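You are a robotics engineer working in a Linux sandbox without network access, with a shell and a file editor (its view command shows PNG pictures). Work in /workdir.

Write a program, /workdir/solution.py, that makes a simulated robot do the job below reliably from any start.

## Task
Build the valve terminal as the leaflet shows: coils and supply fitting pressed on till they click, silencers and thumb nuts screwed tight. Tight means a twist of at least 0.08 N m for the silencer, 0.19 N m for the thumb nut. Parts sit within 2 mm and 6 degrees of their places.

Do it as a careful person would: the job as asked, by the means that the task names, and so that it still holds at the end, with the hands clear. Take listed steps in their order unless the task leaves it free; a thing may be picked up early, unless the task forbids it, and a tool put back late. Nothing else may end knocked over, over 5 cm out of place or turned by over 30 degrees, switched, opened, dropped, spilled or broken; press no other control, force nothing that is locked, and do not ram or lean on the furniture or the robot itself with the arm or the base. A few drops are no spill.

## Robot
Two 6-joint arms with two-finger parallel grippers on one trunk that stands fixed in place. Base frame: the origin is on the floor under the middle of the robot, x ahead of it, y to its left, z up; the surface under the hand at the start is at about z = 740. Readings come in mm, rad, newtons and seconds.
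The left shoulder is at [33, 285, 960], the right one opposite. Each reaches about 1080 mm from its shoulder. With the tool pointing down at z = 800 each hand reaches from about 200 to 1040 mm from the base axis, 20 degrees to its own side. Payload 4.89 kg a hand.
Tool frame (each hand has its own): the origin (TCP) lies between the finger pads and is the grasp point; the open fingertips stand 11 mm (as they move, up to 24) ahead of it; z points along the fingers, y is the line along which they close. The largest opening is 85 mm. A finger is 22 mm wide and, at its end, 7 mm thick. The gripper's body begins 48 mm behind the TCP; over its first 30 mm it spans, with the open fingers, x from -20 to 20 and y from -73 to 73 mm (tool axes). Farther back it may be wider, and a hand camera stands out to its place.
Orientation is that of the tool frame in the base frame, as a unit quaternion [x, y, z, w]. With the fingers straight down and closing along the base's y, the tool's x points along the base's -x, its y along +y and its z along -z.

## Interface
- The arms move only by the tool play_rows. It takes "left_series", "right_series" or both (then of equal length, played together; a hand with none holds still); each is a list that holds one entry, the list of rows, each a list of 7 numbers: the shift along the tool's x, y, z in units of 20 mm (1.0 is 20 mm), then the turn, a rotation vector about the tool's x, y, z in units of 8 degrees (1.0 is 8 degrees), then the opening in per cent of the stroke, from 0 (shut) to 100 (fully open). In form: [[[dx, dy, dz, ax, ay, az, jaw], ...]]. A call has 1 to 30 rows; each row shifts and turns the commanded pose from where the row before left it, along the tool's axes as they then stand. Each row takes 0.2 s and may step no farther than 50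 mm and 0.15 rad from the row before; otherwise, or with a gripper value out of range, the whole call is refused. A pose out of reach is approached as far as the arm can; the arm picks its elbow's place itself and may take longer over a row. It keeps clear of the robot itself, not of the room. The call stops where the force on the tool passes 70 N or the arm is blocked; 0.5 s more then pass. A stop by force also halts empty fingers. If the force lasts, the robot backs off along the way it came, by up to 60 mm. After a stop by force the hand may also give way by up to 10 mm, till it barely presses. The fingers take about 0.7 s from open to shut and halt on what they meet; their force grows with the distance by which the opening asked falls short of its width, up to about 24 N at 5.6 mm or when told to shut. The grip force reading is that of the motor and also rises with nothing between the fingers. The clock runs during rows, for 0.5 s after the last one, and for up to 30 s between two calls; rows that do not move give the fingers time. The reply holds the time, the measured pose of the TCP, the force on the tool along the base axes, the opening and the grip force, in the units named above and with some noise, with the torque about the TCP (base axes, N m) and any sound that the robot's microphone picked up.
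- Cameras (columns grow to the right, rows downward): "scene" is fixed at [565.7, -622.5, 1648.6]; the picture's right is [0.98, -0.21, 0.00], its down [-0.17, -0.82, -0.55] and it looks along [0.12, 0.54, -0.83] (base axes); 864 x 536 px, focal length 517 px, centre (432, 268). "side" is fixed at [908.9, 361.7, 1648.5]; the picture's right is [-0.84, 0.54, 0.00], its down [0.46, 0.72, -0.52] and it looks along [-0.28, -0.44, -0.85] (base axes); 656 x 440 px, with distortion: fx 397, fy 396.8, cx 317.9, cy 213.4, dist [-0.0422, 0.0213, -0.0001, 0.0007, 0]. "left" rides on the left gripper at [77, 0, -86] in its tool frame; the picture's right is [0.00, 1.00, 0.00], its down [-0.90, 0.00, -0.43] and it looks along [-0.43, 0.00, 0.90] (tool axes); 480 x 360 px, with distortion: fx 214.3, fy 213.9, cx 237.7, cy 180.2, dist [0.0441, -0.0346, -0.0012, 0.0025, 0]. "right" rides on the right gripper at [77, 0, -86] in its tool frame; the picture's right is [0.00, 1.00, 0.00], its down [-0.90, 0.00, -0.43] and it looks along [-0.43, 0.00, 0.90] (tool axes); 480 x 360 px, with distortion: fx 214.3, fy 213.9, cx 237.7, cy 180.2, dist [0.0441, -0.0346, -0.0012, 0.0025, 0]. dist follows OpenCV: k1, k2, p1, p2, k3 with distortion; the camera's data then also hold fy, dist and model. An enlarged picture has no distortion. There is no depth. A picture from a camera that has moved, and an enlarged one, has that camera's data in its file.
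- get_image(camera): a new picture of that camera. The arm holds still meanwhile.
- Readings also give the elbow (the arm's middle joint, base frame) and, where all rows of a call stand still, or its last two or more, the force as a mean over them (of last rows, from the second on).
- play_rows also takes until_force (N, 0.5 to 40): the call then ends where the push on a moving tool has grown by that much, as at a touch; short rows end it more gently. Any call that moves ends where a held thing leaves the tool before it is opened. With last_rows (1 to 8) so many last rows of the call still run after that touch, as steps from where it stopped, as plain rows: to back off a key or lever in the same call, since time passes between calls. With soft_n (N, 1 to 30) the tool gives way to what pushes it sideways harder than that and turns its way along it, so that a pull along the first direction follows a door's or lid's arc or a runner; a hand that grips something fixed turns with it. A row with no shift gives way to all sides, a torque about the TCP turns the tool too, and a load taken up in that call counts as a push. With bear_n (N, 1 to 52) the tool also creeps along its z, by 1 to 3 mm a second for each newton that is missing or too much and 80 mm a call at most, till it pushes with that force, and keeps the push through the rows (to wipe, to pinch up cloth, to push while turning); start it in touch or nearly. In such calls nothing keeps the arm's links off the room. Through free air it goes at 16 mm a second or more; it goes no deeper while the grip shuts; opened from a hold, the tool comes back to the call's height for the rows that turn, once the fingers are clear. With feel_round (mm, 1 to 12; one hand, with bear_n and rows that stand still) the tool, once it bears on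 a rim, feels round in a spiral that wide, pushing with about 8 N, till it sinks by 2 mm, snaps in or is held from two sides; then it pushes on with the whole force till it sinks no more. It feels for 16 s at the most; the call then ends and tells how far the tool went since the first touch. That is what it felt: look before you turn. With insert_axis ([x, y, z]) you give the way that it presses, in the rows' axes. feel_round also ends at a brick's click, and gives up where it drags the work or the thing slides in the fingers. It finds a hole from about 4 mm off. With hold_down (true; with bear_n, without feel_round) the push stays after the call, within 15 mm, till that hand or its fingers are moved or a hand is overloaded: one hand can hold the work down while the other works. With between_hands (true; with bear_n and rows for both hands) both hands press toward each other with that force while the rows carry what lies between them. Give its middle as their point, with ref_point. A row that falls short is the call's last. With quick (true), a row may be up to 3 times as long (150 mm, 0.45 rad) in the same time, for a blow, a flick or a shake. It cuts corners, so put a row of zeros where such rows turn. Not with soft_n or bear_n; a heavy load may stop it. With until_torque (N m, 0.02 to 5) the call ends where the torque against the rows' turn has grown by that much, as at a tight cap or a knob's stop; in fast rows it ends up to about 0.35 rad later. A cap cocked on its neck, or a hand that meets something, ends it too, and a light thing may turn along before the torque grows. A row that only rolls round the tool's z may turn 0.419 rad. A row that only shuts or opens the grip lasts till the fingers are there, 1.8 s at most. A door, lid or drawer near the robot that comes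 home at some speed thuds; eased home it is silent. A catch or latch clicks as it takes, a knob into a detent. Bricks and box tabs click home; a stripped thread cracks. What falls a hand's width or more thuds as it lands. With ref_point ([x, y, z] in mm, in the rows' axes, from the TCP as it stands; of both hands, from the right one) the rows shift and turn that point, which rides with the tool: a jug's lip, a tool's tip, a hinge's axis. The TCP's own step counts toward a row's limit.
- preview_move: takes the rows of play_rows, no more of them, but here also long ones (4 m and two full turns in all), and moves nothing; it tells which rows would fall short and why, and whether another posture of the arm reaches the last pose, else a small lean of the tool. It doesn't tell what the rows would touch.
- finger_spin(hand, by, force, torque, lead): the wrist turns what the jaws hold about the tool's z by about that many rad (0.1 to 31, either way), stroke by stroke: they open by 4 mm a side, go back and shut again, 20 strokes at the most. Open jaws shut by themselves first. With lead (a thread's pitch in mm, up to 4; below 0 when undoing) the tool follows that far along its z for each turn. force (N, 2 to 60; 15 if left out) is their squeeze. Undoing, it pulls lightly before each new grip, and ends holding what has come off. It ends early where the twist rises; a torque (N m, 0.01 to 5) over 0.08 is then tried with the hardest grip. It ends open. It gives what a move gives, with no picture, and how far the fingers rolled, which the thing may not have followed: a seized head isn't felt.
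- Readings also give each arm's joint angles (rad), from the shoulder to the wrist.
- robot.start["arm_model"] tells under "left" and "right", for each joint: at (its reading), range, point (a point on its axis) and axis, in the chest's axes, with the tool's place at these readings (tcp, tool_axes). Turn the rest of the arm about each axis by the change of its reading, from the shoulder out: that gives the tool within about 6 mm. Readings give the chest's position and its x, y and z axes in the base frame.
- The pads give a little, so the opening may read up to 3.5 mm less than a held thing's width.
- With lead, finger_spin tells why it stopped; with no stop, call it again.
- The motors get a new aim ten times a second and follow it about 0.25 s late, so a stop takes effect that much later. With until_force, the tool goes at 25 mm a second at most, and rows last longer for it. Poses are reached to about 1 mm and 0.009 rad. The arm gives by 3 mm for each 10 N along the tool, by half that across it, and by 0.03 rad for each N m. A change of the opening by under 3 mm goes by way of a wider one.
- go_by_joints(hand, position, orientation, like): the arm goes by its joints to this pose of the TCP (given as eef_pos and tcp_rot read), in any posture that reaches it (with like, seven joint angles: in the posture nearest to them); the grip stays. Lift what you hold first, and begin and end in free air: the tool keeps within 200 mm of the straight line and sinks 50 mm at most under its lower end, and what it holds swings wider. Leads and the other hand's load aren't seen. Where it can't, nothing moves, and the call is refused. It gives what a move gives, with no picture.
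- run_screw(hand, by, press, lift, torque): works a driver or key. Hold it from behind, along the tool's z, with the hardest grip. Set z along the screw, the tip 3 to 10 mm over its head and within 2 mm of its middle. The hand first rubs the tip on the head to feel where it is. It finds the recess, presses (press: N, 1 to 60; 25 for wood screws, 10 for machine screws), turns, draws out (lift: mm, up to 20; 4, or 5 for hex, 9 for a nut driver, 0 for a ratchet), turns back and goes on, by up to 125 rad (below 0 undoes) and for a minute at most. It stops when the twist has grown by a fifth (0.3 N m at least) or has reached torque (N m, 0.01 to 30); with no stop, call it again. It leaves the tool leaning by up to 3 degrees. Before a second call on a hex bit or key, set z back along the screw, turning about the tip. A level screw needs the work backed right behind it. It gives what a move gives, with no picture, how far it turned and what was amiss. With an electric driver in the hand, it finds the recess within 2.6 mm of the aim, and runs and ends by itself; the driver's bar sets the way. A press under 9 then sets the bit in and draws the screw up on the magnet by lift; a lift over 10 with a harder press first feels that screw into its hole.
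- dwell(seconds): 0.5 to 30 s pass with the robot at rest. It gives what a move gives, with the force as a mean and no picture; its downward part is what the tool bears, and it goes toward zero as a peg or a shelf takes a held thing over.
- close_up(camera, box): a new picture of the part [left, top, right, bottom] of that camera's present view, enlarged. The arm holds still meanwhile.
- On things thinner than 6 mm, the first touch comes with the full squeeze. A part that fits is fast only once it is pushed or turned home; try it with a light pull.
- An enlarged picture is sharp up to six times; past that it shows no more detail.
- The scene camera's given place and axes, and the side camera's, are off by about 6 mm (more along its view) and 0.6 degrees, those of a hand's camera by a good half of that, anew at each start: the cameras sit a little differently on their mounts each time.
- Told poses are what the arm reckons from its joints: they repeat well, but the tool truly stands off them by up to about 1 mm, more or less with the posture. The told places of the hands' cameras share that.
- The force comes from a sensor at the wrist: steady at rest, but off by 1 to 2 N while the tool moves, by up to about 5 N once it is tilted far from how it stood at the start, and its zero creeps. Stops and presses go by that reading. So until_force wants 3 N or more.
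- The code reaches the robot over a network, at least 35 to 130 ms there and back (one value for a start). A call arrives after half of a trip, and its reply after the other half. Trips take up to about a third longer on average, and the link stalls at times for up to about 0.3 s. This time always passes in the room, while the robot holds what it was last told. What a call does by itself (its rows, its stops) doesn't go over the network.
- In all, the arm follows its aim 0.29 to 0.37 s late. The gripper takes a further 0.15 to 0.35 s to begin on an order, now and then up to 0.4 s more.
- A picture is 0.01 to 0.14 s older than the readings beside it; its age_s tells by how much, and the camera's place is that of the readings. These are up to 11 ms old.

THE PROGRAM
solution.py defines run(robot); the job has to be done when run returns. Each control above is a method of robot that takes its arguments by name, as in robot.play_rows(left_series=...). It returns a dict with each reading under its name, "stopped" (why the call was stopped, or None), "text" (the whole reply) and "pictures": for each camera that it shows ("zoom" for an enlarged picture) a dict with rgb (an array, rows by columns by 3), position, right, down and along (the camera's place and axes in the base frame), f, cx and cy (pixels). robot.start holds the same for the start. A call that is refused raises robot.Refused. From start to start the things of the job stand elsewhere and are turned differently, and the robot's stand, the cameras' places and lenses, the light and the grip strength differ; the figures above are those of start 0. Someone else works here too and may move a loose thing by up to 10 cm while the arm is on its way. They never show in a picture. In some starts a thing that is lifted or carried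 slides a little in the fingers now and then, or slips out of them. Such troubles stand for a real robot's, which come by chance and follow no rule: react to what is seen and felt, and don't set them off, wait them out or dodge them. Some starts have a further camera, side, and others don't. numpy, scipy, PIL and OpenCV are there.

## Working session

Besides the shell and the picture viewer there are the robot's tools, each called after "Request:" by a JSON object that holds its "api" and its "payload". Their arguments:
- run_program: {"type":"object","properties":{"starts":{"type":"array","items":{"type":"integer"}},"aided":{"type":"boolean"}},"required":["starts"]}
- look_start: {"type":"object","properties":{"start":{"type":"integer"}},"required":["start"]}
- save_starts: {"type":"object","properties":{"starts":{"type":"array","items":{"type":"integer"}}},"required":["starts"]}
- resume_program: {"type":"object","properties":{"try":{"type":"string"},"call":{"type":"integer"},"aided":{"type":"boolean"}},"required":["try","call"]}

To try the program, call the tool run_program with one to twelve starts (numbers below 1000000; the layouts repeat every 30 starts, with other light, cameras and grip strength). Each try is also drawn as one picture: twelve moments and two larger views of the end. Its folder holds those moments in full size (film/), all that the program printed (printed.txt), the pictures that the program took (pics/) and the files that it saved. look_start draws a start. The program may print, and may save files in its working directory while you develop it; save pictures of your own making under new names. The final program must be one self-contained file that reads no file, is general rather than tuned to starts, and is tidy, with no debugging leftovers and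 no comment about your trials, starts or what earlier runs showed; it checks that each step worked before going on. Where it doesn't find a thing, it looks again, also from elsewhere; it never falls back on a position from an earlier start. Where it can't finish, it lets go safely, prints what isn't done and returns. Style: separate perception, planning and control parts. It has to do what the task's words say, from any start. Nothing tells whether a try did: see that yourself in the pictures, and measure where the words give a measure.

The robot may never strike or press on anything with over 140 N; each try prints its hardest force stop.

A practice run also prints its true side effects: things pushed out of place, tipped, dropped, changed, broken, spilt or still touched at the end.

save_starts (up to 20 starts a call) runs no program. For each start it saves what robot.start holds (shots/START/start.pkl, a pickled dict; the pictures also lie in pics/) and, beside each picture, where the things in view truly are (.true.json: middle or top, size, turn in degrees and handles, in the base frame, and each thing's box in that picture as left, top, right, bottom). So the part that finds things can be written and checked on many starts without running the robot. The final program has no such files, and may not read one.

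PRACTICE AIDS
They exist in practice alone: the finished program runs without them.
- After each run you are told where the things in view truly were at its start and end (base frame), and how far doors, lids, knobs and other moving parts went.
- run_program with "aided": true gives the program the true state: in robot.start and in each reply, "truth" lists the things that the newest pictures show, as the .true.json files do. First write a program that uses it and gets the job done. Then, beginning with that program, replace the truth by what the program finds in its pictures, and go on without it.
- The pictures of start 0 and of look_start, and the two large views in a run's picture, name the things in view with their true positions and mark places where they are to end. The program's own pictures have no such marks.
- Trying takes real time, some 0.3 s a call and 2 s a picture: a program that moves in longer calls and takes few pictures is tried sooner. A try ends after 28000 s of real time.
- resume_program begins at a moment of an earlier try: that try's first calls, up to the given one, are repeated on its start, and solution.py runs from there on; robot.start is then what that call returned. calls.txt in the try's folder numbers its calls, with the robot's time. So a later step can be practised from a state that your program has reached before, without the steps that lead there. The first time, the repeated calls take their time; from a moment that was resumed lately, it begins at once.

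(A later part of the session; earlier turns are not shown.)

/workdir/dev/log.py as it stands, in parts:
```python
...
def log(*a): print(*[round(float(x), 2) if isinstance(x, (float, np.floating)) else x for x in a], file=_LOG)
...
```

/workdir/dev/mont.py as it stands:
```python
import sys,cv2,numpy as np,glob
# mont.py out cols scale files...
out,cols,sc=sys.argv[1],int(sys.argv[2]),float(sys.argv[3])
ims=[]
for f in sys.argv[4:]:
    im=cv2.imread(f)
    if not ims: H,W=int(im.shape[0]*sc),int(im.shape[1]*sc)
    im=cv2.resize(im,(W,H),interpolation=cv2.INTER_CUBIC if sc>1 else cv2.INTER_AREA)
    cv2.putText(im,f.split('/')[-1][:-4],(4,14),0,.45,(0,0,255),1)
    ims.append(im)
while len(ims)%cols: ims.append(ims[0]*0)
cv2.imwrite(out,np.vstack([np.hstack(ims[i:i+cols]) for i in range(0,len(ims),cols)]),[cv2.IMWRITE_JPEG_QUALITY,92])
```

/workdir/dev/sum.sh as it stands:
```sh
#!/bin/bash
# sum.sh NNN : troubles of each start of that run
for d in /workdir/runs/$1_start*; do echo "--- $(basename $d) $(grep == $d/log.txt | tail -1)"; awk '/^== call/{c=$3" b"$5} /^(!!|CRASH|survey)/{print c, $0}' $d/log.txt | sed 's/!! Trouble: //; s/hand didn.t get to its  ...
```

Request:
{"api": "run_program", "payload": {"starts": [60,89,80,85,71,61,62,64,67,74,79,83]}}

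```text
start 60: the program ran to its end; ended at 1540 s after 592 calls; force stops 0; side effects: none; picture: runs/022_start60/film.png
truly, at the start (base frame, mm): seal plate middle [706.0, 272.0, 742.0], turned -99.0 degrees; blue valve middle [820.0, -70.0, 760.0], turned -10.0 degrees; seal plate middle [590.0, 195.0, 753.0], turned -86.0 degrees; red valve middle [645.0, -60.0, 760.0], turned 27.0 degrees; seal plate middle [642.0, 145.0, 748.0], turned -92.0 degrees; gold valve middle [744.0, 151.0, 760.0], turned -26.0 degrees; seal plate middle [599.0, 62.0, 742.0], turned -91.0 degrees; blue valve middle [903.0, 213.0, 760.0], turned -118.0 degrees; clamp bar middle [576.0, -86.0, 754.0], turned -87.0 degrees; solenoid coil middle [744.0, -366.0, 754.0], turned -59.0 degrees; solenoid coil middle [706.0, -316.0, 754.0], turned 97.0 degrees; solenoid coil middle [815.0, -238.0, 754.0], turned -156.0 degrees; solenoid coil middle [626.0, -169.0, 754.0], turned -150.0 degrees; silencer middle [680.0, -469.0, 761.0], turned 16.0 degrees; thumb nut middle [691.0, -390.0, 747.0], turned 52.0 degrees; silencer middle [536.0, -184.0, 761.0], turned -70.0 degrees
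truly, at the end (base frame, mm): seal plate middle [722.0, -124.0, 766.0], turned -90.0 degrees; blue valve middle [736.0, -162.0, 789.0], turned -90.0 degrees; seal plate middle [722.0, -86.0, 766.0], turned -90.0 degrees; red valve middle [737.0, -87.0, 789.0], turned -90.0 degrees; seal plate middle [722.0, -162.0, 766.0], turned -90.0 degrees; gold valve middle [736.0, -124.0, 789.0], turned -90.0 degrees; seal plate middle [722.0, -48.0, 766.0], turned -91.0 degrees; blue valve middle [736.0, -48.0, 789.0], turned -89.0 degrees; clamp bar middle [719.0, -105.0, 802.0], turned -90.0 degrees; solenoid coil middle [769.0, -87.0, 797.0], turned -90.0 degrees; solenoid coil middle [768.0, -162.0, 797.0], turned -90.0 degrees; solenoid coil middle [768.0, -124.0, 797.0], turned -90.0 degrees; solenoid coil middle [768.0, -47.0, 797.0], turned -89.0 degrees; silencer middle [750.0, 32.0, 785.0], turned 54.0 degrees; thumb nut middle [720.0, -205.0, 812.0], turned 4.0 degrees; silencer middle [750.0, -242.0, 785.0], turned -143.0 degrees

start 89: the program ran to its end; ended at 1459 s after 505 calls; force stops 0; side effects: none; picture: runs/022_start89/film.png
truly, at the start (base frame, mm): seal plate middle [679.0, 381.0, 742.0], turned -93.0 degrees; blue valve middle [766.0, 231.0, 760.0], turned 4.0 degrees; seal plate middle [677.0, 280.0, 752.0], turned -89.0 degrees; red valve middle [912.0, 152.0, 760.0], turned -19.0 degrees; seal plate middle [732.0, 113.0, 742.0], turned -96.0 degrees; gold valve middle [816.0, 378.0, 760.0], turned 85.0 degrees; seal plate middle [675.0, 226.0, 752.0], turned -97.0 degrees; blue valve middle [933.0, 336.0, 760.0], turned -73.0 degrees; clamp bar middle [646.0, 16.0, 743.0], turned -90.0 degrees; solenoid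 coil middle [977.0, -299.0, 754.0], turned 6.0 degrees; solenoid coil middle [819.0, -221.0, 754.0], turned -26.0 degrees; solenoid coil middle [718.0, -14.0, 754.0], turned 41.0 degrees; solenoid coil middle [963.0, -237.0, 754.0], turned -78.0 degrees; silencer middle [903.0, -144.0, 761.0], turned 59.0 degrees; thumb nut middle [902.0, 25.0, 747.0], turned 110.0 degrees; silencer middle [745.0, -85.0, 761.0], turned -102.0 degrees
truly, at the end (base frame, mm): seal plate middle [822.0, 13.0, 766.0], turned -90.0 degrees; blue valve middle [837.0, -62.0, 789.0], turned -90.0 degrees; seal plate middle [822.0, -62.0, 766.0], turned 90.0 degrees; red valve middle [837.0, 14.0, 789.0], turned -90.0 degrees; seal plate middle [822.0, 51.0, 766.0], turned 90.0 degrees; gold valve middle [837.0, -24.0, 789.0], turned -90.0 degrees; seal plate middle [822.0, -24.0, 766.0], turned 90.0 degrees; blue valve middle [836.0, 52.0, 789.0], turned -90.0 degrees; clamp bar middle [820.0, -4.0, 802.0], turned -90.0 degrees; solenoid coil middle [869.0, -62.0, 797.0], turned -90.0 degrees; solenoid coil middle [869.0, -24.0, 797.0], turned -90.0 degrees; solenoid coil middle [868.0, 52.0, 797.0], turned -90.0 degrees; solenoid coil middle [869.0, 14.0, 797.0], turned -90.0 degrees; silencer middle [850.0, -142.0, 785.0], turned 70.0 degrees; thumb nut middle [820.0, 95.0, 812.0], turned -55.0 degrees; silencer middle [850.0, 132.0, 785.0], turned -93.0 degrees

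start 80: the program ran to its end; ended at 1380 s after 456 calls; force stops 0; side effects: none; picture: runs/022_start80/film.png
truly, at the start (base frame, mm): seal plate middle [598.0, 345.0, 753.0], turned -90.0 degrees; blue valve middle [829.0, 89.0, 760.0], turned 161.0 degrees; seal plate middle [598.0, 295.0, 753.0], turned -90.0 degrees; red valve middle [521.0, 286.0, 760.0], turned 178.0 degrees; seal plate middle [598.0, 245.0, 753.0], turned -90.0 degrees; gold valve middle [559.0, 421.0, 760.0], turned 67.0 degrees; seal plate middle [598.0, 195.0, 753.0], turned -90.0 degrees; blue valve middle [760.0, 353.0, 760.0], turned 4.0 degrees; clamp bar middle [583.0, -5.0, 754.0], turned -90.0 degrees; solenoid coil middle [665.0, -268.0, 754.0], turned -63.0 degrees; solenoid coil middle [650.0, -94.0, 754.0], turned -3.0 degrees; solenoid coil middle [851.0, -8.0, 754.0], turned 40.0 degrees; solenoid coil middle [533.0, -273.0, 754.0], turned -145.0 degrees; silencer middle [832.0, -178.0, 761.0], turned 169.0 degrees; thumb nut middle [705.0, -359.0, 747.0], turned 134.0 degrees; silencer middle [864.0, -313.0, 761.0], turned 106.0 degrees
truly, at the end (base frame, mm): seal plate middle [722.0, -24.0, 766.0], turned -90.0 degrees; blue valve middle [737.0, -62.0, 789.0], turned -90.0 degrees; seal plate middle [722.0, 14.0, 766.0], turned 90.0 degrees; red valve middle [737.0, 14.0, 789.0], turned -89.0 degrees; seal plate middle [722.0, -62.0, 766.0], turned -90.0 degrees; gold valve middle [737.0, -24.0, 789.0], turned -89.0 degrees; seal plate middle [722.0, 52.0, 766.0], turned -90.0 degrees; blue valve middle [736.0, 52.0, 789.0], turned -90.0 degrees; clamp bar middle [720.0, -5.0, 802.0], turned -90.0 degrees; solenoid coil middle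 [768.0, 52.0, 797.0], turned -90.0 degrees; solenoid coil middle [769.0, 15.0, 797.0], turned -88.0 degrees; solenoid coil middle [769.0, -62.0, 797.0], turned -90.0 degrees; solenoid coil middle [769.0, -23.0, 797.0], turned -89.0 degrees; silencer middle [750.0, 132.0, 785.0], turned 133.0 degrees; thumb nut middle [720.0, -105.0, 812.0], turned 155.0 degrees; silencer middle [750.0, -142.0, 785.0], turned 97.0 degrees

start 85: the program ran to its end; ended at 1598 s after 511 calls; force stops 1, the hardest at 70 N; side effects: none; picture: runs/022_start85/film.png
truly, at the start (base frame, mm): seal plate middle [570.0, 345.0, 742.0], turned -90.0 degrees; blue valve middle [430.0, 372.0, 760.0], turned 11.0 degrees; seal plate middle [568.0, 294.0, 742.0], turned -100.0 degrees; red valve middle [649.0, 209.0, 760.0], turned -106.0 degrees; seal plate middle [521.0, 245.0, 752.0], turned -91.0 degrees; gold valve middle [661.0, 298.0, 760.0], turned 43.0 degrees; seal plate middle [532.0, 126.0, 742.0], turned -105.0 degrees; blue valve middle [741.0, 167.0, 760.0], turned -176.0 degrees; clamp bar middle [459.0, -20.0, 750.0], turned -108.0 degrees; solenoid coil middle [743.0, 13.0, 754.0], turned 58.0 degrees; solenoid coil middle [556.0, -13.0, 754.0], turned -107.0 degrees; solenoid coil middle [696.0, 113.0, 754.0], turned 93.0 degrees; solenoid coil middle [632.0, -346.0, 754.0], turned 131.0 degrees; silencer middle [667.0, -217.0, 761.0], turned -38.0 degrees; thumb nut middle [827.0, -306.0, 747.0], turned -132.0 degrees; silencer middle [531.0, -211.0, 761.0], turned 63.0 degrees
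truly, at the end (base frame, mm): seal plate middle [622.0, 14.0, 766.0], turned -90.0 degrees; blue valve middle [636.0, -62.0, 789.0], turned -90.0 degrees; seal plate middle [622.0, 52.0, 766.0], turned 90.0 degrees; red valve middle [637.0, 14.0, 789.0], turned -89.0 degrees; seal plate middle [622.0, -24.0, 766.0], turned -89.0 degrees; gold valve middle [636.0, -24.0, 789.0], turned -89.0 degrees; seal plate middle [622.0, -62.0, 766.0], turned -90.0 degrees; blue valve middle [637.0, 52.0, 789.0], turned -90.0 degrees; clamp bar middle [620.0, -6.0, 802.0], turned -90.0 degrees; solenoid coil middle [669.0, 14.0, 797.0], turned -90.0 degrees; solenoid coil middle [669.0, 52.0, 797.0], turned -89.0 degrees; solenoid coil middle [668.0, -62.0, 797.0], turned -90.0 degrees; solenoid coil middle [668.0, -23.0, 797.0], turned -89.0 degrees; silencer middle [650.0, -142.0, 785.0], turned -53.0 degrees; thumb nut middle [620.0, -105.0, 812.0], turned -143.0 degrees; silencer middle [650.0, 132.0, 785.0], turned 19.0 degrees

start 71: the program ran to its end; ended at 1440 s after 500 calls; force stops 0; side effects: none; picture: runs/022_start71/film.png
truly, at the start (base frame, mm): seal plate middle [637.0, 384.0, 742.0], turned -71.0 degrees; blue valve middle [792.0, 334.0, 760.0], turned -177.0 degrees; seal plate middle [526.0, 423.0, 752.0], turned -89.0 degrees; red valve middle [692.0, 491.0, 760.0], turned 156.0 degrees; seal plate middle [579.0, 247.0, 742.0], turned -62.0 degrees; gold valve middle [582.0, 140.0, 760.0], turned 166.0 degrees; seal plate middle [527.0, 303.0, 752.0], turned -88.0 degrees; blue valve middle [871.0, 409.0, 760.0], turned -8.0 degrees; clamp bar middle [533.0, 95.0, 754.0], turned -90.0 degrees; solenoid coil middle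 [588.0, 4.0, 754.0], turned 177.0 degrees; solenoid coil middle [676.0, -237.0, 754.0], turned -109.0 degrees; solenoid coil middle [657.0, -130.0, 754.0], turned -124.0 degrees; solenoid coil middle [781.0, -32.0, 754.0], turned -138.0 degrees; silencer middle [588.0, -107.0, 761.0], turned -170.0 degrees; thumb nut middle [578.0, 56.0, 747.0], turned -165.0 degrees; silencer middle [567.0, -267.0, 761.0], turned 17.0 degrees
truly, at the end (base frame, mm): seal plate middle [672.0, 114.0, 766.0], turned -90.0 degrees; blue valve middle [686.0, 152.0, 789.0], turned -90.0 degrees; seal plate middle [672.0, 37.0, 766.0], turned -90.0 degrees; red valve middle [686.0, 114.0, 789.0], turned -90.0 degrees; seal plate middle [672.0, 152.0, 766.0], turned -90.0 degrees; gold valve middle [686.0, 76.0, 789.0], turned -90.0 degrees; seal plate middle [672.0, 76.0, 766.0], turned -90.0 degrees; blue valve middle [687.0, 38.0, 789.0], turned -90.0 degrees; clamp bar middle [670.0, 96.0, 802.0], turned -90.0 degrees; solenoid coil middle [718.0, 76.0, 797.0], turned -90.0 degrees; solenoid coil middle [718.0, 114.0, 797.0], turned -90.0 degrees; solenoid coil middle [718.0, 152.0, 797.0], turned -90.0 degrees; solenoid coil middle [719.0, 38.0, 797.0], turned -90.0 degrees; silencer middle [700.0, 232.0, 785.0], turned -165.0 degrees; thumb nut middle [670.0, 195.0, 812.0], turned 128.0 degrees; silencer middle [700.0, -42.0, 785.0], turned 31.0 degrees

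start 61: the program ran to its end; ended at 1340 s after 440 calls; force stops 0; side effects: none; picture: runs/022_start61/film.png
truly, at the start (base frame, mm): seal plate middle [583.0, 334.0, 742.0], turned -78.0 degrees; blue valve middle [640.0, -67.0, 760.0], turned 157.0 degrees; seal plate middle [596.0, 255.0, 753.0], turned -100.0 degrees; red valve middle [859.0, 272.0, 760.0], turned -114.0 degrees; seal plate middle [715.0, 198.0, 742.0], turned -72.0 degrees; gold valve middle [834.0, 12.0, 760.0], turned -10.0 degrees; seal plate middle [550.0, 143.0, 744.0], turned -91.0 degrees; blue valve middle [865.0, 180.0, 760.0], turned -121.0 degrees; clamp bar middle [560.0, -64.0, 750.0], turned -104.0 degrees; solenoid coil middle [840.0, -285.0, 754.0], turned 17.0 degrees; solenoid coil middle [540.0, -385.0, 754.0], turned 102.0 degrees; solenoid coil middle [656.0, -356.0, 754.0], turned 100.0 degrees; solenoid coil middle [838.0, -354.0, 754.0], turned -122.0 degrees; silencer middle [747.0, -316.0, 761.0], turned 171.0 degrees; thumb nut middle [826.0, -209.0, 747.0], turned 33.0 degrees; silencer middle [708.0, -297.0, 761.0], turned 121.0 degrees
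truly, at the end (base frame, mm): seal plate middle [722.0, 2.0, 766.0], turned -90.0 degrees; blue valve middle [736.0, -112.0, 789.0], turned -90.0 degrees; seal plate middle [722.0, -75.0, 766.0], turned -90.0 degrees; red valve middle [737.0, -36.0, 789.0], turned -90.0 degrees; seal plate middle [722.0, -36.0, 766.0], turned -90.0 degrees; gold valve middle [736.0, -74.0, 789.0], turned -89.0 degrees; seal plate middle [722.0, -113.0, 766.0], turned -90.0 degrees; blue valve middle [736.0, 2.0, 789.0], turned -90.0 degrees; clamp bar middle [719.0, -56.0, 802.0], turned -90.0 degrees; solenoid coil middle [768.0, -112.0, 797.0], turned -90.0 degrees; solenoid coil middle [768.0, 2.0, 797.0], turned -90.0 degrees; solenoid coil middle [769.0, -36.0, 797.0], turned -90.0 degrees; solenoid coil middle [768.0, -73.0, 797.0], turned -89.0 degrees; silencer middle [750.0, -192.0, 785.0], turned 174.0 degrees; thumb nut middle [720.0, 45.0, 812.0], turned -46.0 degrees; silencer middle [750.0, 82.0, 785.0], turned 98.0 degrees

start 62: the program ran to its end; ended at 1333 s after 454 calls; force stops 0; side effects: none; picture: runs/022_start62/film.png
truly, at the start (base frame, mm): seal plate middle [679.0, 427.0, 742.0], turned -55.0 degrees; blue valve middle [664.0, 261.0, 760.0], turned -14.0 degrees; seal plate middle [737.0, 320.0, 742.0], turned -61.0 degrees; red valve middle [563.0, 503.0, 760.0], turned -86.0 degrees; seal plate middle [579.0, 333.0, 753.0], turned -89.0 degrees; gold valve middle [774.0, 385.0, 760.0], turned -104.0 degrees; seal plate middle [559.0, 261.0, 742.0], turned -97.0 degrees; blue valve middle [765.0, 507.0, 760.0], turned -55.0 degrees; clamp bar middle [583.0, 95.0, 754.0], turned -90.0 degrees; solenoid coil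 middle [829.0, 121.0, 754.0], turned 14.0 degrees; solenoid coil middle [881.0, -232.0, 754.0], turned -27.0 degrees; solenoid coil middle [767.0, -160.0, 754.0], turned -15.0 degrees; solenoid coil middle [818.0, -57.0, 754.0], turned -31.0 degrees; silencer middle [649.0, 121.0, 761.0], turned 10.0 degrees; thumb nut middle [675.0, -125.0, 747.0], turned 66.0 degrees; silencer middle [544.0, -3.0, 761.0], turned -119.0 degrees
truly, at the end (base frame, mm): seal plate middle [722.0, 152.0, 766.0], turned -90.0 degrees; blue valve middle [736.0, 37.0, 789.0], turned -90.0 degrees; seal plate middle [722.0, 76.0, 766.0], turned -90.0 degrees; red valve middle [736.0, 114.0, 789.0], turned -91.0 degrees; seal plate middle [722.0, 38.0, 766.0], turned -90.0 degrees; gold valve middle [736.0, 76.0, 789.0], turned -89.0 degrees; seal plate middle [722.0, 114.0, 766.0], turned -90.0 degrees; blue valve middle [736.0, 152.0, 789.0], turned -90.0 degrees; clamp bar middle [720.0, 96.0, 802.0], turned -90.0 degrees; solenoid coil middle [768.0, 152.0, 797.0], turned -90.0 degrees; solenoid coil middle [768.0, 77.0, 797.0], turned -89.0 degrees; solenoid coil middle [768.0, 37.0, 797.0], turned -90.0 degrees; solenoid coil middle [768.0, 113.0, 797.0], turned -90.0 degrees; silencer middle [750.0, 232.0, 785.0], turned 35.0 degrees; thumb nut middle [720.0, 195.0, 812.0], turned 43.0 degrees; silencer middle [750.0, -42.0, 785.0], turned -124.0 degrees

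start 64: the program ran to its end; ended at 1449 s after 454 calls; force stops 0; side effects: none; picture: runs/022_start64/film.png
truly, at the start (base frame, mm): seal plate middle [677.0, 357.0, 742.0], turned -113.0 degrees; blue valve middle [706.0, 258.0, 760.0], turned -170.0 degrees; seal plate middle [601.0, 299.0, 753.0], turned -90.0 degrees; red valve middle [811.0, 226.0, 760.0], turned 166.0 degrees; seal plate middle [575.0, 240.0, 752.0], turned -84.0 degrees; gold valve middle [516.0, 325.0, 760.0], turned 171.0 degrees; seal plate middle [643.0, 142.0, 742.0], turned -102.0 degrees; blue valve middle [893.0, 372.0, 760.0], turned 146.0 degrees; clamp bar middle [557.0, 3.0, 743.0], turned -90.0 degrees; solenoid coil middle [691.0, -350.0, 754.0], turned 131.0 degrees; solenoid coil middle [784.0, -238.0, 754.0], turned -53.0 degrees; solenoid coil middle [670.0, -201.0, 754.0], turned -116.0 degrees; solenoid coil middle [865.0, -176.0, 754.0], turned -36.0 degrees; silencer middle [851.0, -294.0, 761.0], turned 73.0 degrees; thumb nut middle [519.0, -148.0, 747.0], turned 29.0 degrees; silencer middle [951.0, -215.0, 761.0], turned -115.0 degrees
truly, at the end (base frame, mm): seal plate middle [722.0, 52.0, 766.0], turned 90.0 degrees; blue valve middle [736.0, 52.0, 789.0], turned -90.0 degrees; seal plate middle [722.0, 14.0, 766.0], turned -90.0 degrees; red valve middle [736.0, 14.0, 789.0], turned -90.0 degrees; seal plate middle [722.0, -62.0, 766.0], turned -90.0 degrees; gold valve middle [736.0, -24.0, 789.0], turned -90.0 degrees; seal plate middle [722.0, -24.0, 766.0], turned -90.0 degrees; blue valve middle [737.0, -63.0, 789.0], turned -90.0 degrees; clamp bar middle [720.0, -5.0, 802.0], turned -90.0 degrees; solenoid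 coil middle [769.0, -63.0, 797.0], turned -90.0 degrees; solenoid coil middle [768.0, 14.0, 797.0], turned -90.0 degrees; solenoid coil middle [768.0, 52.0, 797.0], turned -90.0 degrees; solenoid coil middle [768.0, -24.0, 797.0], turned -90.0 degrees; silencer middle [750.0, 132.0, 785.0], turned 15.0 degrees; thumb nut middle [720.0, -105.0, 812.0], turned 6.0 degrees; silencer middle [750.0, -142.0, 785.0], turned -147.0 degrees

start 67: the program ran to its end; ended at 1510 s after 512 calls; force stops 0; side effects: none; picture: runs/022_start67/film.png
truly, at the start (base frame, mm): seal plate middle [476.0, 258.0, 752.0], turned -84.0 degrees; blue valve middle [747.0, 192.0, 760.0], turned 78.0 degrees; seal plate middle [616.0, 100.0, 742.0], turned -95.0 degrees; red valve middle [604.0, 211.0, 760.0], turned -125.0 degrees; seal plate middle [489.0, 52.0, 742.0], turned -92.0 degrees; gold valve middle [419.0, -83.0, 760.0], turned 169.0 degrees; seal plate middle [521.0, 98.0, 752.0], turned -88.0 degrees; blue valve middle [660.0, 306.0, 760.0], turned 67.0 degrees; clamp bar middle [542.0, -135.0, 743.0], turned -86.0 degrees; solenoid coil middle [760.0, -409.0, 754.0], turned 95.0 degrees; solenoid coil middle [608.0, -416.0, 754.0], turned 64.0 degrees; solenoid coil middle [661.0, -408.0, 754.0], turned 20.0 degrees; solenoid coil middle [636.0, -480.0, 754.0], turned -100.0 degrees; silencer middle [516.0, -272.0, 761.0], turned 180.0 degrees; thumb nut middle [691.0, -148.0, 747.0], turned -118.0 degrees; silencer middle [426.0, -295.0, 761.0], turned 86.0 degrees
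truly, at the end (base frame, mm): seal plate middle [622.0, -124.0, 766.0], turned -90.0 degrees; blue valve middle [637.0, -48.0, 789.0], turned -89.0 degrees; seal plate middle [622.0, -48.0, 766.0], turned -90.0 degrees; red valve middle [636.0, -86.0, 789.0], turned -90.0 degrees; seal plate middle [622.0, -86.0, 766.0], turned -90.0 degrees; gold valve middle [636.0, -124.0, 789.0], turned -90.0 degrees; seal plate middle [622.0, -162.0, 766.0], turned -90.0 degrees; blue valve middle [637.0, -162.0, 789.0], turned -90.0 degrees; clamp bar middle [620.0, -105.0, 802.0], turned -90.0 degrees; solenoid coil middle [668.0, -86.0, 797.0], turned -89.0 degrees; solenoid coil middle [669.0, -48.0, 797.0], turned -90.0 degrees; solenoid coil middle [668.0, -124.0, 797.0], turned -90.0 degrees; solenoid coil middle [669.0, -162.0, 797.0], turned -90.0 degrees; silencer middle [650.0, 32.0, 785.0], turned 143.0 degrees; thumb nut middle [620.0, -5.0, 812.0], turned 155.0 degrees; silencer middle [650.0, -242.0, 785.0], turned 60.0 degrees

start 74: the program ran to its end; ended at 1555 s after 514 calls; force stops 0; side effects: none; picture: runs/022_start74/film.png
truly, at the start (base frame, mm): seal plate middle [678.0, 373.0, 748.0], turned -89.0 degrees; blue valve middle [860.0, 241.0, 760.0], turned 127.0 degrees; seal plate middle [693.0, 315.0, 753.0], turned -94.0 degrees; red valve middle [860.0, 380.0, 760.0], turned -142.0 degrees; seal plate middle [697.0, 242.0, 753.0], turned -92.0 degrees; gold valve middle [957.0, 207.0, 760.0], turned -12.0 degrees; seal plate middle [704.0, 136.0, 742.0], turned -122.0 degrees; blue valve middle [774.0, 333.0, 760.0], turned -178.0 degrees; clamp bar middle [737.0, -104.0, 743.0], turned -94.0 degrees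; solenoid coil middle [855.0, -349.0, 754.0], turned -95.0 degrees; solenoid coil middle [1051.0, -181.0, 754.0], turned -97.0 degrees; solenoid coil middle [837.0, -304.0, 754.0], turned -79.0 degrees; solenoid coil middle [669.0, -140.0, 754.0], turned 43.0 degrees; silencer middle [772.0, -281.0, 761.0], turned 166.0 degrees; thumb nut middle [857.0, -254.0, 747.0], turned 83.0 degrees; silencer middle [966.0, 17.0, 761.0], turned 21.0 degrees
truly, at the end (base frame, mm): seal plate middle [822.0, -62.0, 766.0], turned 90.0 degrees; blue valve middle [836.0, -62.0, 789.0], turned -89.0 degrees; seal plate middle [822.0, 52.0, 766.0], turned 90.0 degrees; red valve middle [836.0, 14.0, 789.0], turned -90.0 degrees; seal plate middle [822.0, 14.0, 766.0], turned -90.0 degrees; gold valve middle [837.0, -24.0, 789.0], turned -89.0 degrees; seal plate middle [822.0, -24.0, 766.0], turned -90.0 degrees; blue valve middle [836.0, 52.0, 789.0], turned -89.0 degrees; clamp bar middle [820.0, -4.0, 802.0], turned -90.0 degrees; solenoid coil middle [869.0, -23.0, 797.0], turned -89.0 degrees; solenoid coil middle [868.0, -61.0, 797.0], turned -90.0 degrees; solenoid coil middle [868.0, 15.0, 797.0], turned -89.0 degrees; solenoid coil middle [868.0, 53.0, 797.0], turned -89.0 degrees; silencer middle [850.0, -142.0, 785.0], turned -180.0 degrees; thumb nut middle [820.0, -105.0, 812.0], turned 74.0 degrees; silencer middle [850.0, 132.0, 785.0], turned 14.0 degrees

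start 79: the program ran to its end; ended at 1121 s after 641 calls; force stops 0; side effects: none; picture: runs/022_start79/film.png
truly, at the start (base frame, mm): seal plate middle [670.0, 422.0, 748.0], turned -81.0 degrees; blue valve middle [742.0, 119.0, 760.0], turned -157.0 degrees; seal plate middle [793.0, 349.0, 742.0], turned -87.0 degrees; red valve middle [800.0, 419.0, 760.0], turned -64.0 degrees; seal plate middle [672.0, 319.0, 751.0], turned -85.0 degrees; gold valve middle [874.0, 230.0, 760.0], turned -109.0 degrees; seal plate middle [695.0, 245.0, 753.0], turned -80.0 degrees; blue valve middle [964.0, 352.0, 760.0], turned -125.0 degrees; clamp bar middle [679.0, 30.0, 754.0], turned -92.0 degrees; solenoid coil middle [726.0, -327.0, 754.0], turned -16.0 degrees; solenoid coil middle [855.0, -309.0, 754.0], turned 175.0 degrees; solenoid coil middle [633.0, -80.0, 754.0], turned 119.0 degrees; solenoid coil middle [1031.0, -289.0, 754.0], turned 66.0 degrees; silencer middle [731.0, -82.0, 761.0], turned -116.0 degrees; thumb nut middle [875.0, -167.0, 747.0], turned -18.0 degrees; silencer middle [940.0, -219.0, 761.0], turned -63.0 degrees
truly, at the end (base frame, mm): seal plate middle [670.0, 422.0, 748.0], turned -81.0 degrees; blue valve middle [742.0, 119.0, 760.0], turned -157.0 degrees; seal plate middle [793.0, 349.0, 742.0], turned -87.0 degrees; red valve middle [800.0, 419.0, 760.0], turned -64.0 degrees; seal plate middle [672.0, 319.0, 751.0], turned -85.0 degrees; gold valve middle [874.0, 230.0, 760.0], turned -109.0 degrees; seal plate middle [695.0, 245.0, 753.0], turned -80.0 degrees; blue valve middle [964.0, 352.0, 760.0], turned -125.0 degrees; clamp bar middle [679.0, 30.0, 754.0], turned -92.0 degrees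; solenoid coil middle [726.0, -327.0, 754.0], turned -16.0 degrees; solenoid coil middle [855.0, -309.0, 754.0], turned 175.0 degrees; solenoid coil middle [633.0, -80.0, 754.0], turned 119.0 degrees; solenoid coil middle [1031.0, -289.0, 754.0], turned 66.0 degrees; silencer middle [850.0, 182.0, 787.0], turned 87.0 degrees; thumb nut middle [875.0, -167.0, 747.0], turned -18.0 degrees; silencer middle [940.0, -219.0, 761.0], turned -63.0 degrees

start 83: the program ran to its end; ended at 1481 s after 497 calls; force stops 0; side effects: none; picture: runs/022_start83/film.png
truly, at the start (base frame, mm): seal plate middle [832.0, 460.0, 742.0], turned -101.0 degrees; blue valve middle [640.0, 405.0, 760.0], turned -4.0 degrees; seal plate middle [793.0, 378.0, 742.0], turned -128.0 degrees; red valve middle [924.0, 256.0, 760.0], turned 152.0 degrees; seal plate middle [707.0, 237.0, 742.0], turned -97.0 degrees; gold valve middle [625.0, 225.0, 760.0], turned 161.0 degrees; seal plate middle [690.0, 302.0, 753.0], turned -88.0 degrees; blue valve middle [939.0, 56.0, 760.0], turned 7.0 degrees; clamp bar middle [748.0, 18.0, 743.0], turned -85.0 degrees; solenoid coil middle [1061.0, -159.0, 754.0], turned 151.0 degrees; solenoid coil middle [888.0, -26.0, 754.0], turned 76.0 degrees; solenoid coil middle [650.0, -142.0, 754.0], turned -15.0 degrees; solenoid coil middle [777.0, -181.0, 754.0], turned 22.0 degrees; silencer middle [852.0, -284.0, 761.0], turned 157.0 degrees; thumb nut middle [914.0, -127.0, 747.0], turned 27.0 degrees; silencer middle [726.0, -162.0, 761.0], turned 30.0 degrees
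truly, at the end (base frame, mm): seal plate middle [822.0, 38.0, 766.0], turned -90.0 degrees; blue valve middle [836.0, 152.0, 789.0], turned -89.0 degrees; seal plate middle [822.0, 152.0, 766.0], turned 90.0 degrees; red valve middle [836.0, 114.0, 789.0], turned -89.0 degrees; seal plate middle [822.0, 75.0, 766.0], turned -90.0 degrees; gold valve middle [836.0, 76.0, 789.0], turned -90.0 degrees; seal plate middle [822.0, 114.0, 766.0], turned -90.0 degrees; blue valve middle [836.0, 38.0, 789.0], turned -90.0 degrees; clamp bar middle [820.0, 95.0, 802.0], turned -90.0 degrees; solenoid coil middle [868.0, 38.0, 797.0], turned -89.0 degrees; solenoid coil middle [868.0, 114.0, 797.0], turned -89.0 degrees; solenoid coil middle [868.0, 153.0, 797.0], turned -89.0 degrees; solenoid coil middle [868.0, 76.0, 797.0], turned -90.0 degrees; silencer middle [850.0, -42.0, 785.0], turned 125.0 degrees; thumb nut middle [820.0, -5.0, 812.0], turned 15.0 degrees; silencer middle [850.0, 232.0, 785.0], turned 37.0 degrees
```

```bash
cd /workdir/dev; ./sum.sh 022
```

```text
--- 022_start60 == call 591 built 18 sim 1535s real 1140s cpu 83s
104 b2 the silencer didn't go onto its seat
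493 b15 the right : the held thing left the tool)
591 b18 !! The valve terminal is built.
--- 022_start61 == call 439 built 18 sim 1335s real 1004s cpu 70s
439 b18 !! The valve terminal is built.
--- 022_start62 == call 453 built 18 sim 1328s real 1004s cpu 76s
453 b18 !! The valve terminal is built.
--- 022_start64 == call 453 built 18 sim 1444s real 1092s cpu 89s
453 b18 !! The valve terminal is built.
--- 022_start67 == call 511 built 18 sim 1506s real 1136s cpu 100s
189 b5 the fingers missed the seal plate
511 b18 !! The valve terminal is built.
--- 022_start71 == call 499 built 18 sim 1435s real 1140s cpu 105s
 survey 18 gold valve[580. 140. 761.]t1s0.53
323 b12 the left : the held thing left the tool)
376 b14 the right : the held thing left the tool)
408 b15 the clamp bar has slid too far in the fingers
499 b18 !! The valve terminal is built.
--- 022_start74 == call 513 built 18 sim 1550s real 1197s cpu 121s
332 b12 the fingers missed the coil
513 b18 !! The valve terminal is built.
--- 022_start79 == call 640 built 1 sim 1116s real 1102s cpu 289s
 survey 17 silencer[843. 213. 752.]t81s0.47 seal plate[822.  43. 743.]t0s0.00 coil[ 722. -327.  754.]t0s0.61 coil[1027. -290.  754.]t0s0.60
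74 b1 the silencer didn't go onto its seat
199 b1 the left : the held thing left the tool)
212 b1 the silencer didn't go onto its seat
343 b1 the silencer didn't go onto its seat
343 b1 the left : the force on the tool changed by as much as was asked; the commanded pose now lies on the row's line, as far along as the tool got)
468 b1 the left : the force on the tool changed by as much as was asked; the commanded pose now lies on the row's line, as far along as the tool got)
482 b1 the left : the force on the tool changed by as much as was asked; the commanded pose now lies on the row's line, as far along as the tool got)
498 b1 the left : the force on the tool changed by as much as was asked; the commanded pose now lies on the row's line, as far along as the tool got)
512 b1 the left : the force on the tool changed by as much as was asked; the commanded pose now lies on the row's line, as far along as the tool got)
526 b1 the left : the force on the tool changed by as much as was asked; the commanded pose now lies on the row's line, as far along as the tool got)
541 b1 the left : the force on the tool changed by as much as was asked; the commanded pose now lies on the row's line, as far along as the tool got)
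555 b1 the left : the force on the tool changed by as much as was asked; the commanded pose now lies on the row's line, as far along as the tool got)
569 b1 the left : the force on the tool changed by as much as was asked; the commanded pose now lies on the row's line, as far along as the tool got)
--- 022_start80 == call 455 built 18 sim 1375s real 1039s cpu 74s
148 b4 the fingers missed the seal plate
455 b18 !! The valve terminal is built.
--- 022_start83 == call 496 built 18 sim 1475s real 1111s cpu 95s
496 b18 !! The valve terminal is built.
--- 022_start85 == call 510 built 18 sim 1593s real 1196s cpu 95s
177 b5 the left : the held thing left the tool)
332 b12 the left : the held thing left the tool)
425 b16 the thumb nut didn't get tight
510 b18 !! The valve terminal is built.
--- 022_start89 == call 504 built 18 sim 1454s real 1153s cpu 93s
504 b18 !! The valve terminal is built.
```

```bash
cd /workdir; cat > dev/lg.sh <<'E'
#!/bin/bash
# lg.sh run call lines [all] : log from that attempt on
awk "/== call $2 /,0" /workdir/runs/$1/log.txt | { [ -n "$4" ] && cat || grep -E -v '^   #[0-9]+ [0-9]+s [lr] [0-9]+ '; } | sed "s/{'by'.*'torque'://; s/stopped: //; s/{'until_force': /{/; s/stopped in row/row/; s/ \+/ /g; s/hand didn.t get to its place//" | cut -c1-${W:-150} | head -$3; echo
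E
chmod +x dev/lg.sh; dev/lg.sh 022_start79 74 20 all; dev/lg.sh 022_start79 74 48 | tail -42; dev/lg.sh 022_start60 104 18
```

```text
== call 74 built 1 sim 158s real 441s cpu 214s
 #75 167s r 24 [ 449. -519.5 1049.5] F [-0.2 0.5 -0.5] Tz -0.02 w 18.3 
 #76 173s l 21 [726.1 -83.2 841.8] F [-1.2 0.9 0.1] Tz 0.0 w 45.2 
look d6 silencer[731. -81. 761.]t0s0.72 moved [ 3.6 1.1 0. 0. -0. -11.7] True
pick silencer left final w 16 30.0 lean 0 cost 1 
 #78 176s l 4 [731.5 -81.4 824.8] F [-1.1 0.6 0.8] Tz 0.02 w 30.4 
 #79 178s l 5 {8} [730.7 -81.4 812.8] F [-0.7 0.4 0.6] Tz 0.03 w 30.4 
 #80 180s l 11 {5} [730.5 -81.1 787.5] F [-0.9 0.1 0.8] Tz 0.01 w 30.4 
 #81 182s l 1 [730.4 -81.1 787.5] F [-1. 0.3 1. ] Tz 0.02 w 16.0 
 #82 184s l 4 {25} [730.5 -81.3 817.7] F [-0.8 0.5 -0.1] Tz -0.01 w 16.0 
 #83 188s l 13 [848.9 180. 879.3] F [-1.1 0. -0.1] Tz 0.01 w 16.0 
 #84 192s l 16 {8} [849.1 180.4 821.1] F [-0.4 0.3 0.9] Tz 0.03 w 16.0 
hold d7 [ 0.5 -0.2 0. 0. -0. -0.3] True 0.52
base d8 [2.8 0.2 0.2 0. 0. 0.8] 0.31
 #87 194s l 3 [849.2 180.7 817.7] F [-2.5 0.6 8.4] Tz 0.0 w 16.0 
 #88 195s l 2 [849.7 180.4 817.6] F [-2.8 0.3 13.7] Tz 0.0 w 16.0 
 #89 196s l 2 [849.8 180.8 817.2] F [-5.4 -0.2 19.2] Tz 0.0 w 16.0 
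 #90 197s l 2 [849.5 182.5 813.1] F [-4.1 4.8 15.6] Tz 0.0 w 16.0 
 #91 199s l 10 {4} [849.4 182.6 813.1] F [-0.8 3.2 2.1] Tz -0.01 w 16.0 row 3: FORCE
 #92 200s l 3 [849.3 182.6 813.1] F [ 3.2 6.6 -0.8] Tz 0.01 w 16.0 

base d10 [ 2.6 0.1 0.1 0. -0.1 0.4] 0.4
in silencer False [2.4 0.9 9.6] calls 71
!! Trouble: the silencer didn't go onto its seat
hold d11 [ 2. 0.5 2.5 -0.5 9.2 0.2] True 0.68
review d12 [851. 182.] 2 2s blue valve[742. 120. 759.]t0s0.67
== call 199 built 1 sim 344s real 584s cpu 221s
look d13 silencer[778. 277. 761.]t0s0.71 moved [-1.3 -0.2 2.5 -0. 0.1 46.8] True
pick silencer left final w 16 30.0 lean 0 cost 1 
!! Trouble: the left  (row 11 (left hand): the held thing left the tool)
review d14 [829. 206.] 2 1s silencer[796. 252. 759.]t1s0.79 silencer[843. 214. 748.]t90s0.66
== call 212 built 1 sim 375s real 606s cpu 225s
look d15 silencer[795. 251. 761.]t0s0.73 moved [-1. -0.9 2.3 -0.1 0.7 76.4] True
pick silencer left final w 16 30.0 lean 0 cost 1 
hold d16 [ 0.3 -0.2 0. -0. -0. -1. ] True 0.5
base d17 [ 2.7 0.1 0.1 0. -0.1 0.6] 0.35
in silencer False [0.6 1.2 8.8] calls 26
hold d18 [-0.5 0.3 0. 0. -0. -1.4] True 0.53
base d19 [ 2.8 0.3 0.3 0.1 -0. 0.8] 0.35
in silencer False [ 3.7 1. 12.4] calls 78
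!! Trouble: the silencer didn't go onto its seat
hold d20 [ -9.3 -0. 1.8 -0.2 -14.3 -0.1] False 0.63
review d21 [853. 181.] 2 1s silencer[842. 215. 755.]t74s0.55
== call 343 built 1 sim 556s real 734s cpu 230s
look d22 silencer[778. 276. 761.]t0s0.65 moved [-1. -0.4 3.2 0. 0.2 -7.7] True
pick silencer left final w 16 30.0 lean 0 cost 1 
hold d23 [-0.9 0.1 0.1 -0.4 -2.4 -1.3] True 0.61
base d24 [ 3.3 0.2 0.3 0. -0. 1. ] 0.43
in silencer False [0.8 2. 9.1] calls 23
hold d25 [ 0.6 -0.1 0. 0. -0. 0.4] True 0.49
base d26 [ 2.8 0. 0.1 0. -0.1 0.7] 0.37
in silencer False [0.9 1.6 8.9] calls 76
!! Trouble: the silencer didn't go onto its seat
!! Trouble: the left  (row 3 (left hand): the force on the tool changed by as much as was asked; the commanded pose now lies on the row's line, as far
review d27 [852. 182.] 2 1s
== call 468 built 1 sim 725s real 860s cpu 235s
look d28 silencer[851. 183. 785.]t1s0.64 moved [ 0.1 -0.1 0. 0. 0. -2.7] True
pick silencer left final w 16 30.0 lean 1 cost 1 
!! Trouble: the left  (row 3 (left hand): the force on the tool changed by as much as was asked; the commanded pose now lies on the row's line, as far
review d29 [851. 183.] 2 1s
== call 482 built 1 sim 756s real 882s cpu 239s
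look d30 silencer[851. 182. 786.]t0s0.66 moved [ 0.1 -0.1 -0. 0. -0. 22.5] True

== call 104 built 2 sim 284s real 286s cpu 28s
look d11 silencer[ 535. -185. 761.]t0s0.61 moved [ 0.7 -1.4 -0. -0. -0. 29.4] True
pick silencer right final w 16 30.0 lean 0 cost 1 
hold d12 [ 0.7 -0. 0. -0. -0. 0.2] True 0.37
base d13 [-0.2 0.3 -0.1 0.1 0.1 0.2] 0.83
in silencer False [-1.1 0.1 5.6] calls 27
hold d14 [ 0.4 0.1 0. 0. 0. -0.2] True 0.34
base d15 [ 0.1 0.3 -0. 0.1 0.1 0.1] 0.82
in silencer False [ 2.5 1. 10.5] calls 51
!! Trouble: the silencer didn't go onto its seat
hold d16 [ 0.1 -0.2 0. 0. -0. 0. ] True 0.46
review d17 [ 754. -241.] 2 1s
== call 209 built 2 sim 435s real 392s cpu 35s
look d18 silencer[ 850. -172. 761.]t0s0.71 moved [ 0.7 -0.6 0. 0. -0. -23.2] True
pick silencer right final w 16 30.0 lean 0 cost 1 
hold d19 [-0.3 -0.1 0. -0. -0. -0.4] True 0.4
base d20 [0.2 0.3 0.1 0.1 0.1 0.1] 0.82
in silencer True [-0.6 0.2 3.7] calls 2
```

```bash
cd /workdir; grep -v '^   #' runs/022_start79/log.txt | head -12 | cut -c1-150; grep -h calibrated runs/022*/log.txt | awk '{print $NF}' | tr '\n' ' '; python dev/mont.py v/a.png 3 0.9 $(ls runs/022_start79/pics/*zoom.png | sed -n '1p;3,7p')
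```

```text
calibrated right [822.4   43.28 757.41] [ 0.06 -1.54 11.44 -0.39 -0.5  -0.53] 0.69
order (5, 6, 7, 5)
calibrated left [822.9   45.56 762.51] [ 0.99 -1.61 -1.4  -0.05  0.03 -0.1 ] 0.86
survey 17 silencer[843. 213. 752.]t81s0.47 seal plate[822.  43. 743.]t0s0.00 coil[ 722. -327.  754.]t0s0.61 coil[1027. -290.  754.]t0s0.60
== call 56 built 0 sim 93s real 407s cpu 211s
look d1 supply fitting[ 908. -105.  753.]t0s0.78 moved [ -1.   -2.1   0.1  -2.2  -6.  -22.8] True
pick supply fitting right final w 14 28.0 lean 10 cost 13 
hold d2 [-4.  -1.6  7.3  0.  -1.5  0. ] True 0.76
base d3 [-0.1 -0.9 -0.4  0.  -0.1 -0.2] 0.82
in supply fitting True [ 0.1 -0.1  0.3] calls 2
base d4 [ 0.3 -0.8 -0.1  0.1 -0.2 -0.2] 0.83
confirm d5 supply fitting [-0.5  0.  -0.   0.  -0.  17.4] 0.74
0.89 0.9 0.86 0.84 0.89 0.88 0.88 0.89 0.89 0.89 0.87 0.86 0.87 0.89 0.69 0.86 0.89 0.88 0.9 0.87 0.89 0.88 0.88 0.87 
```

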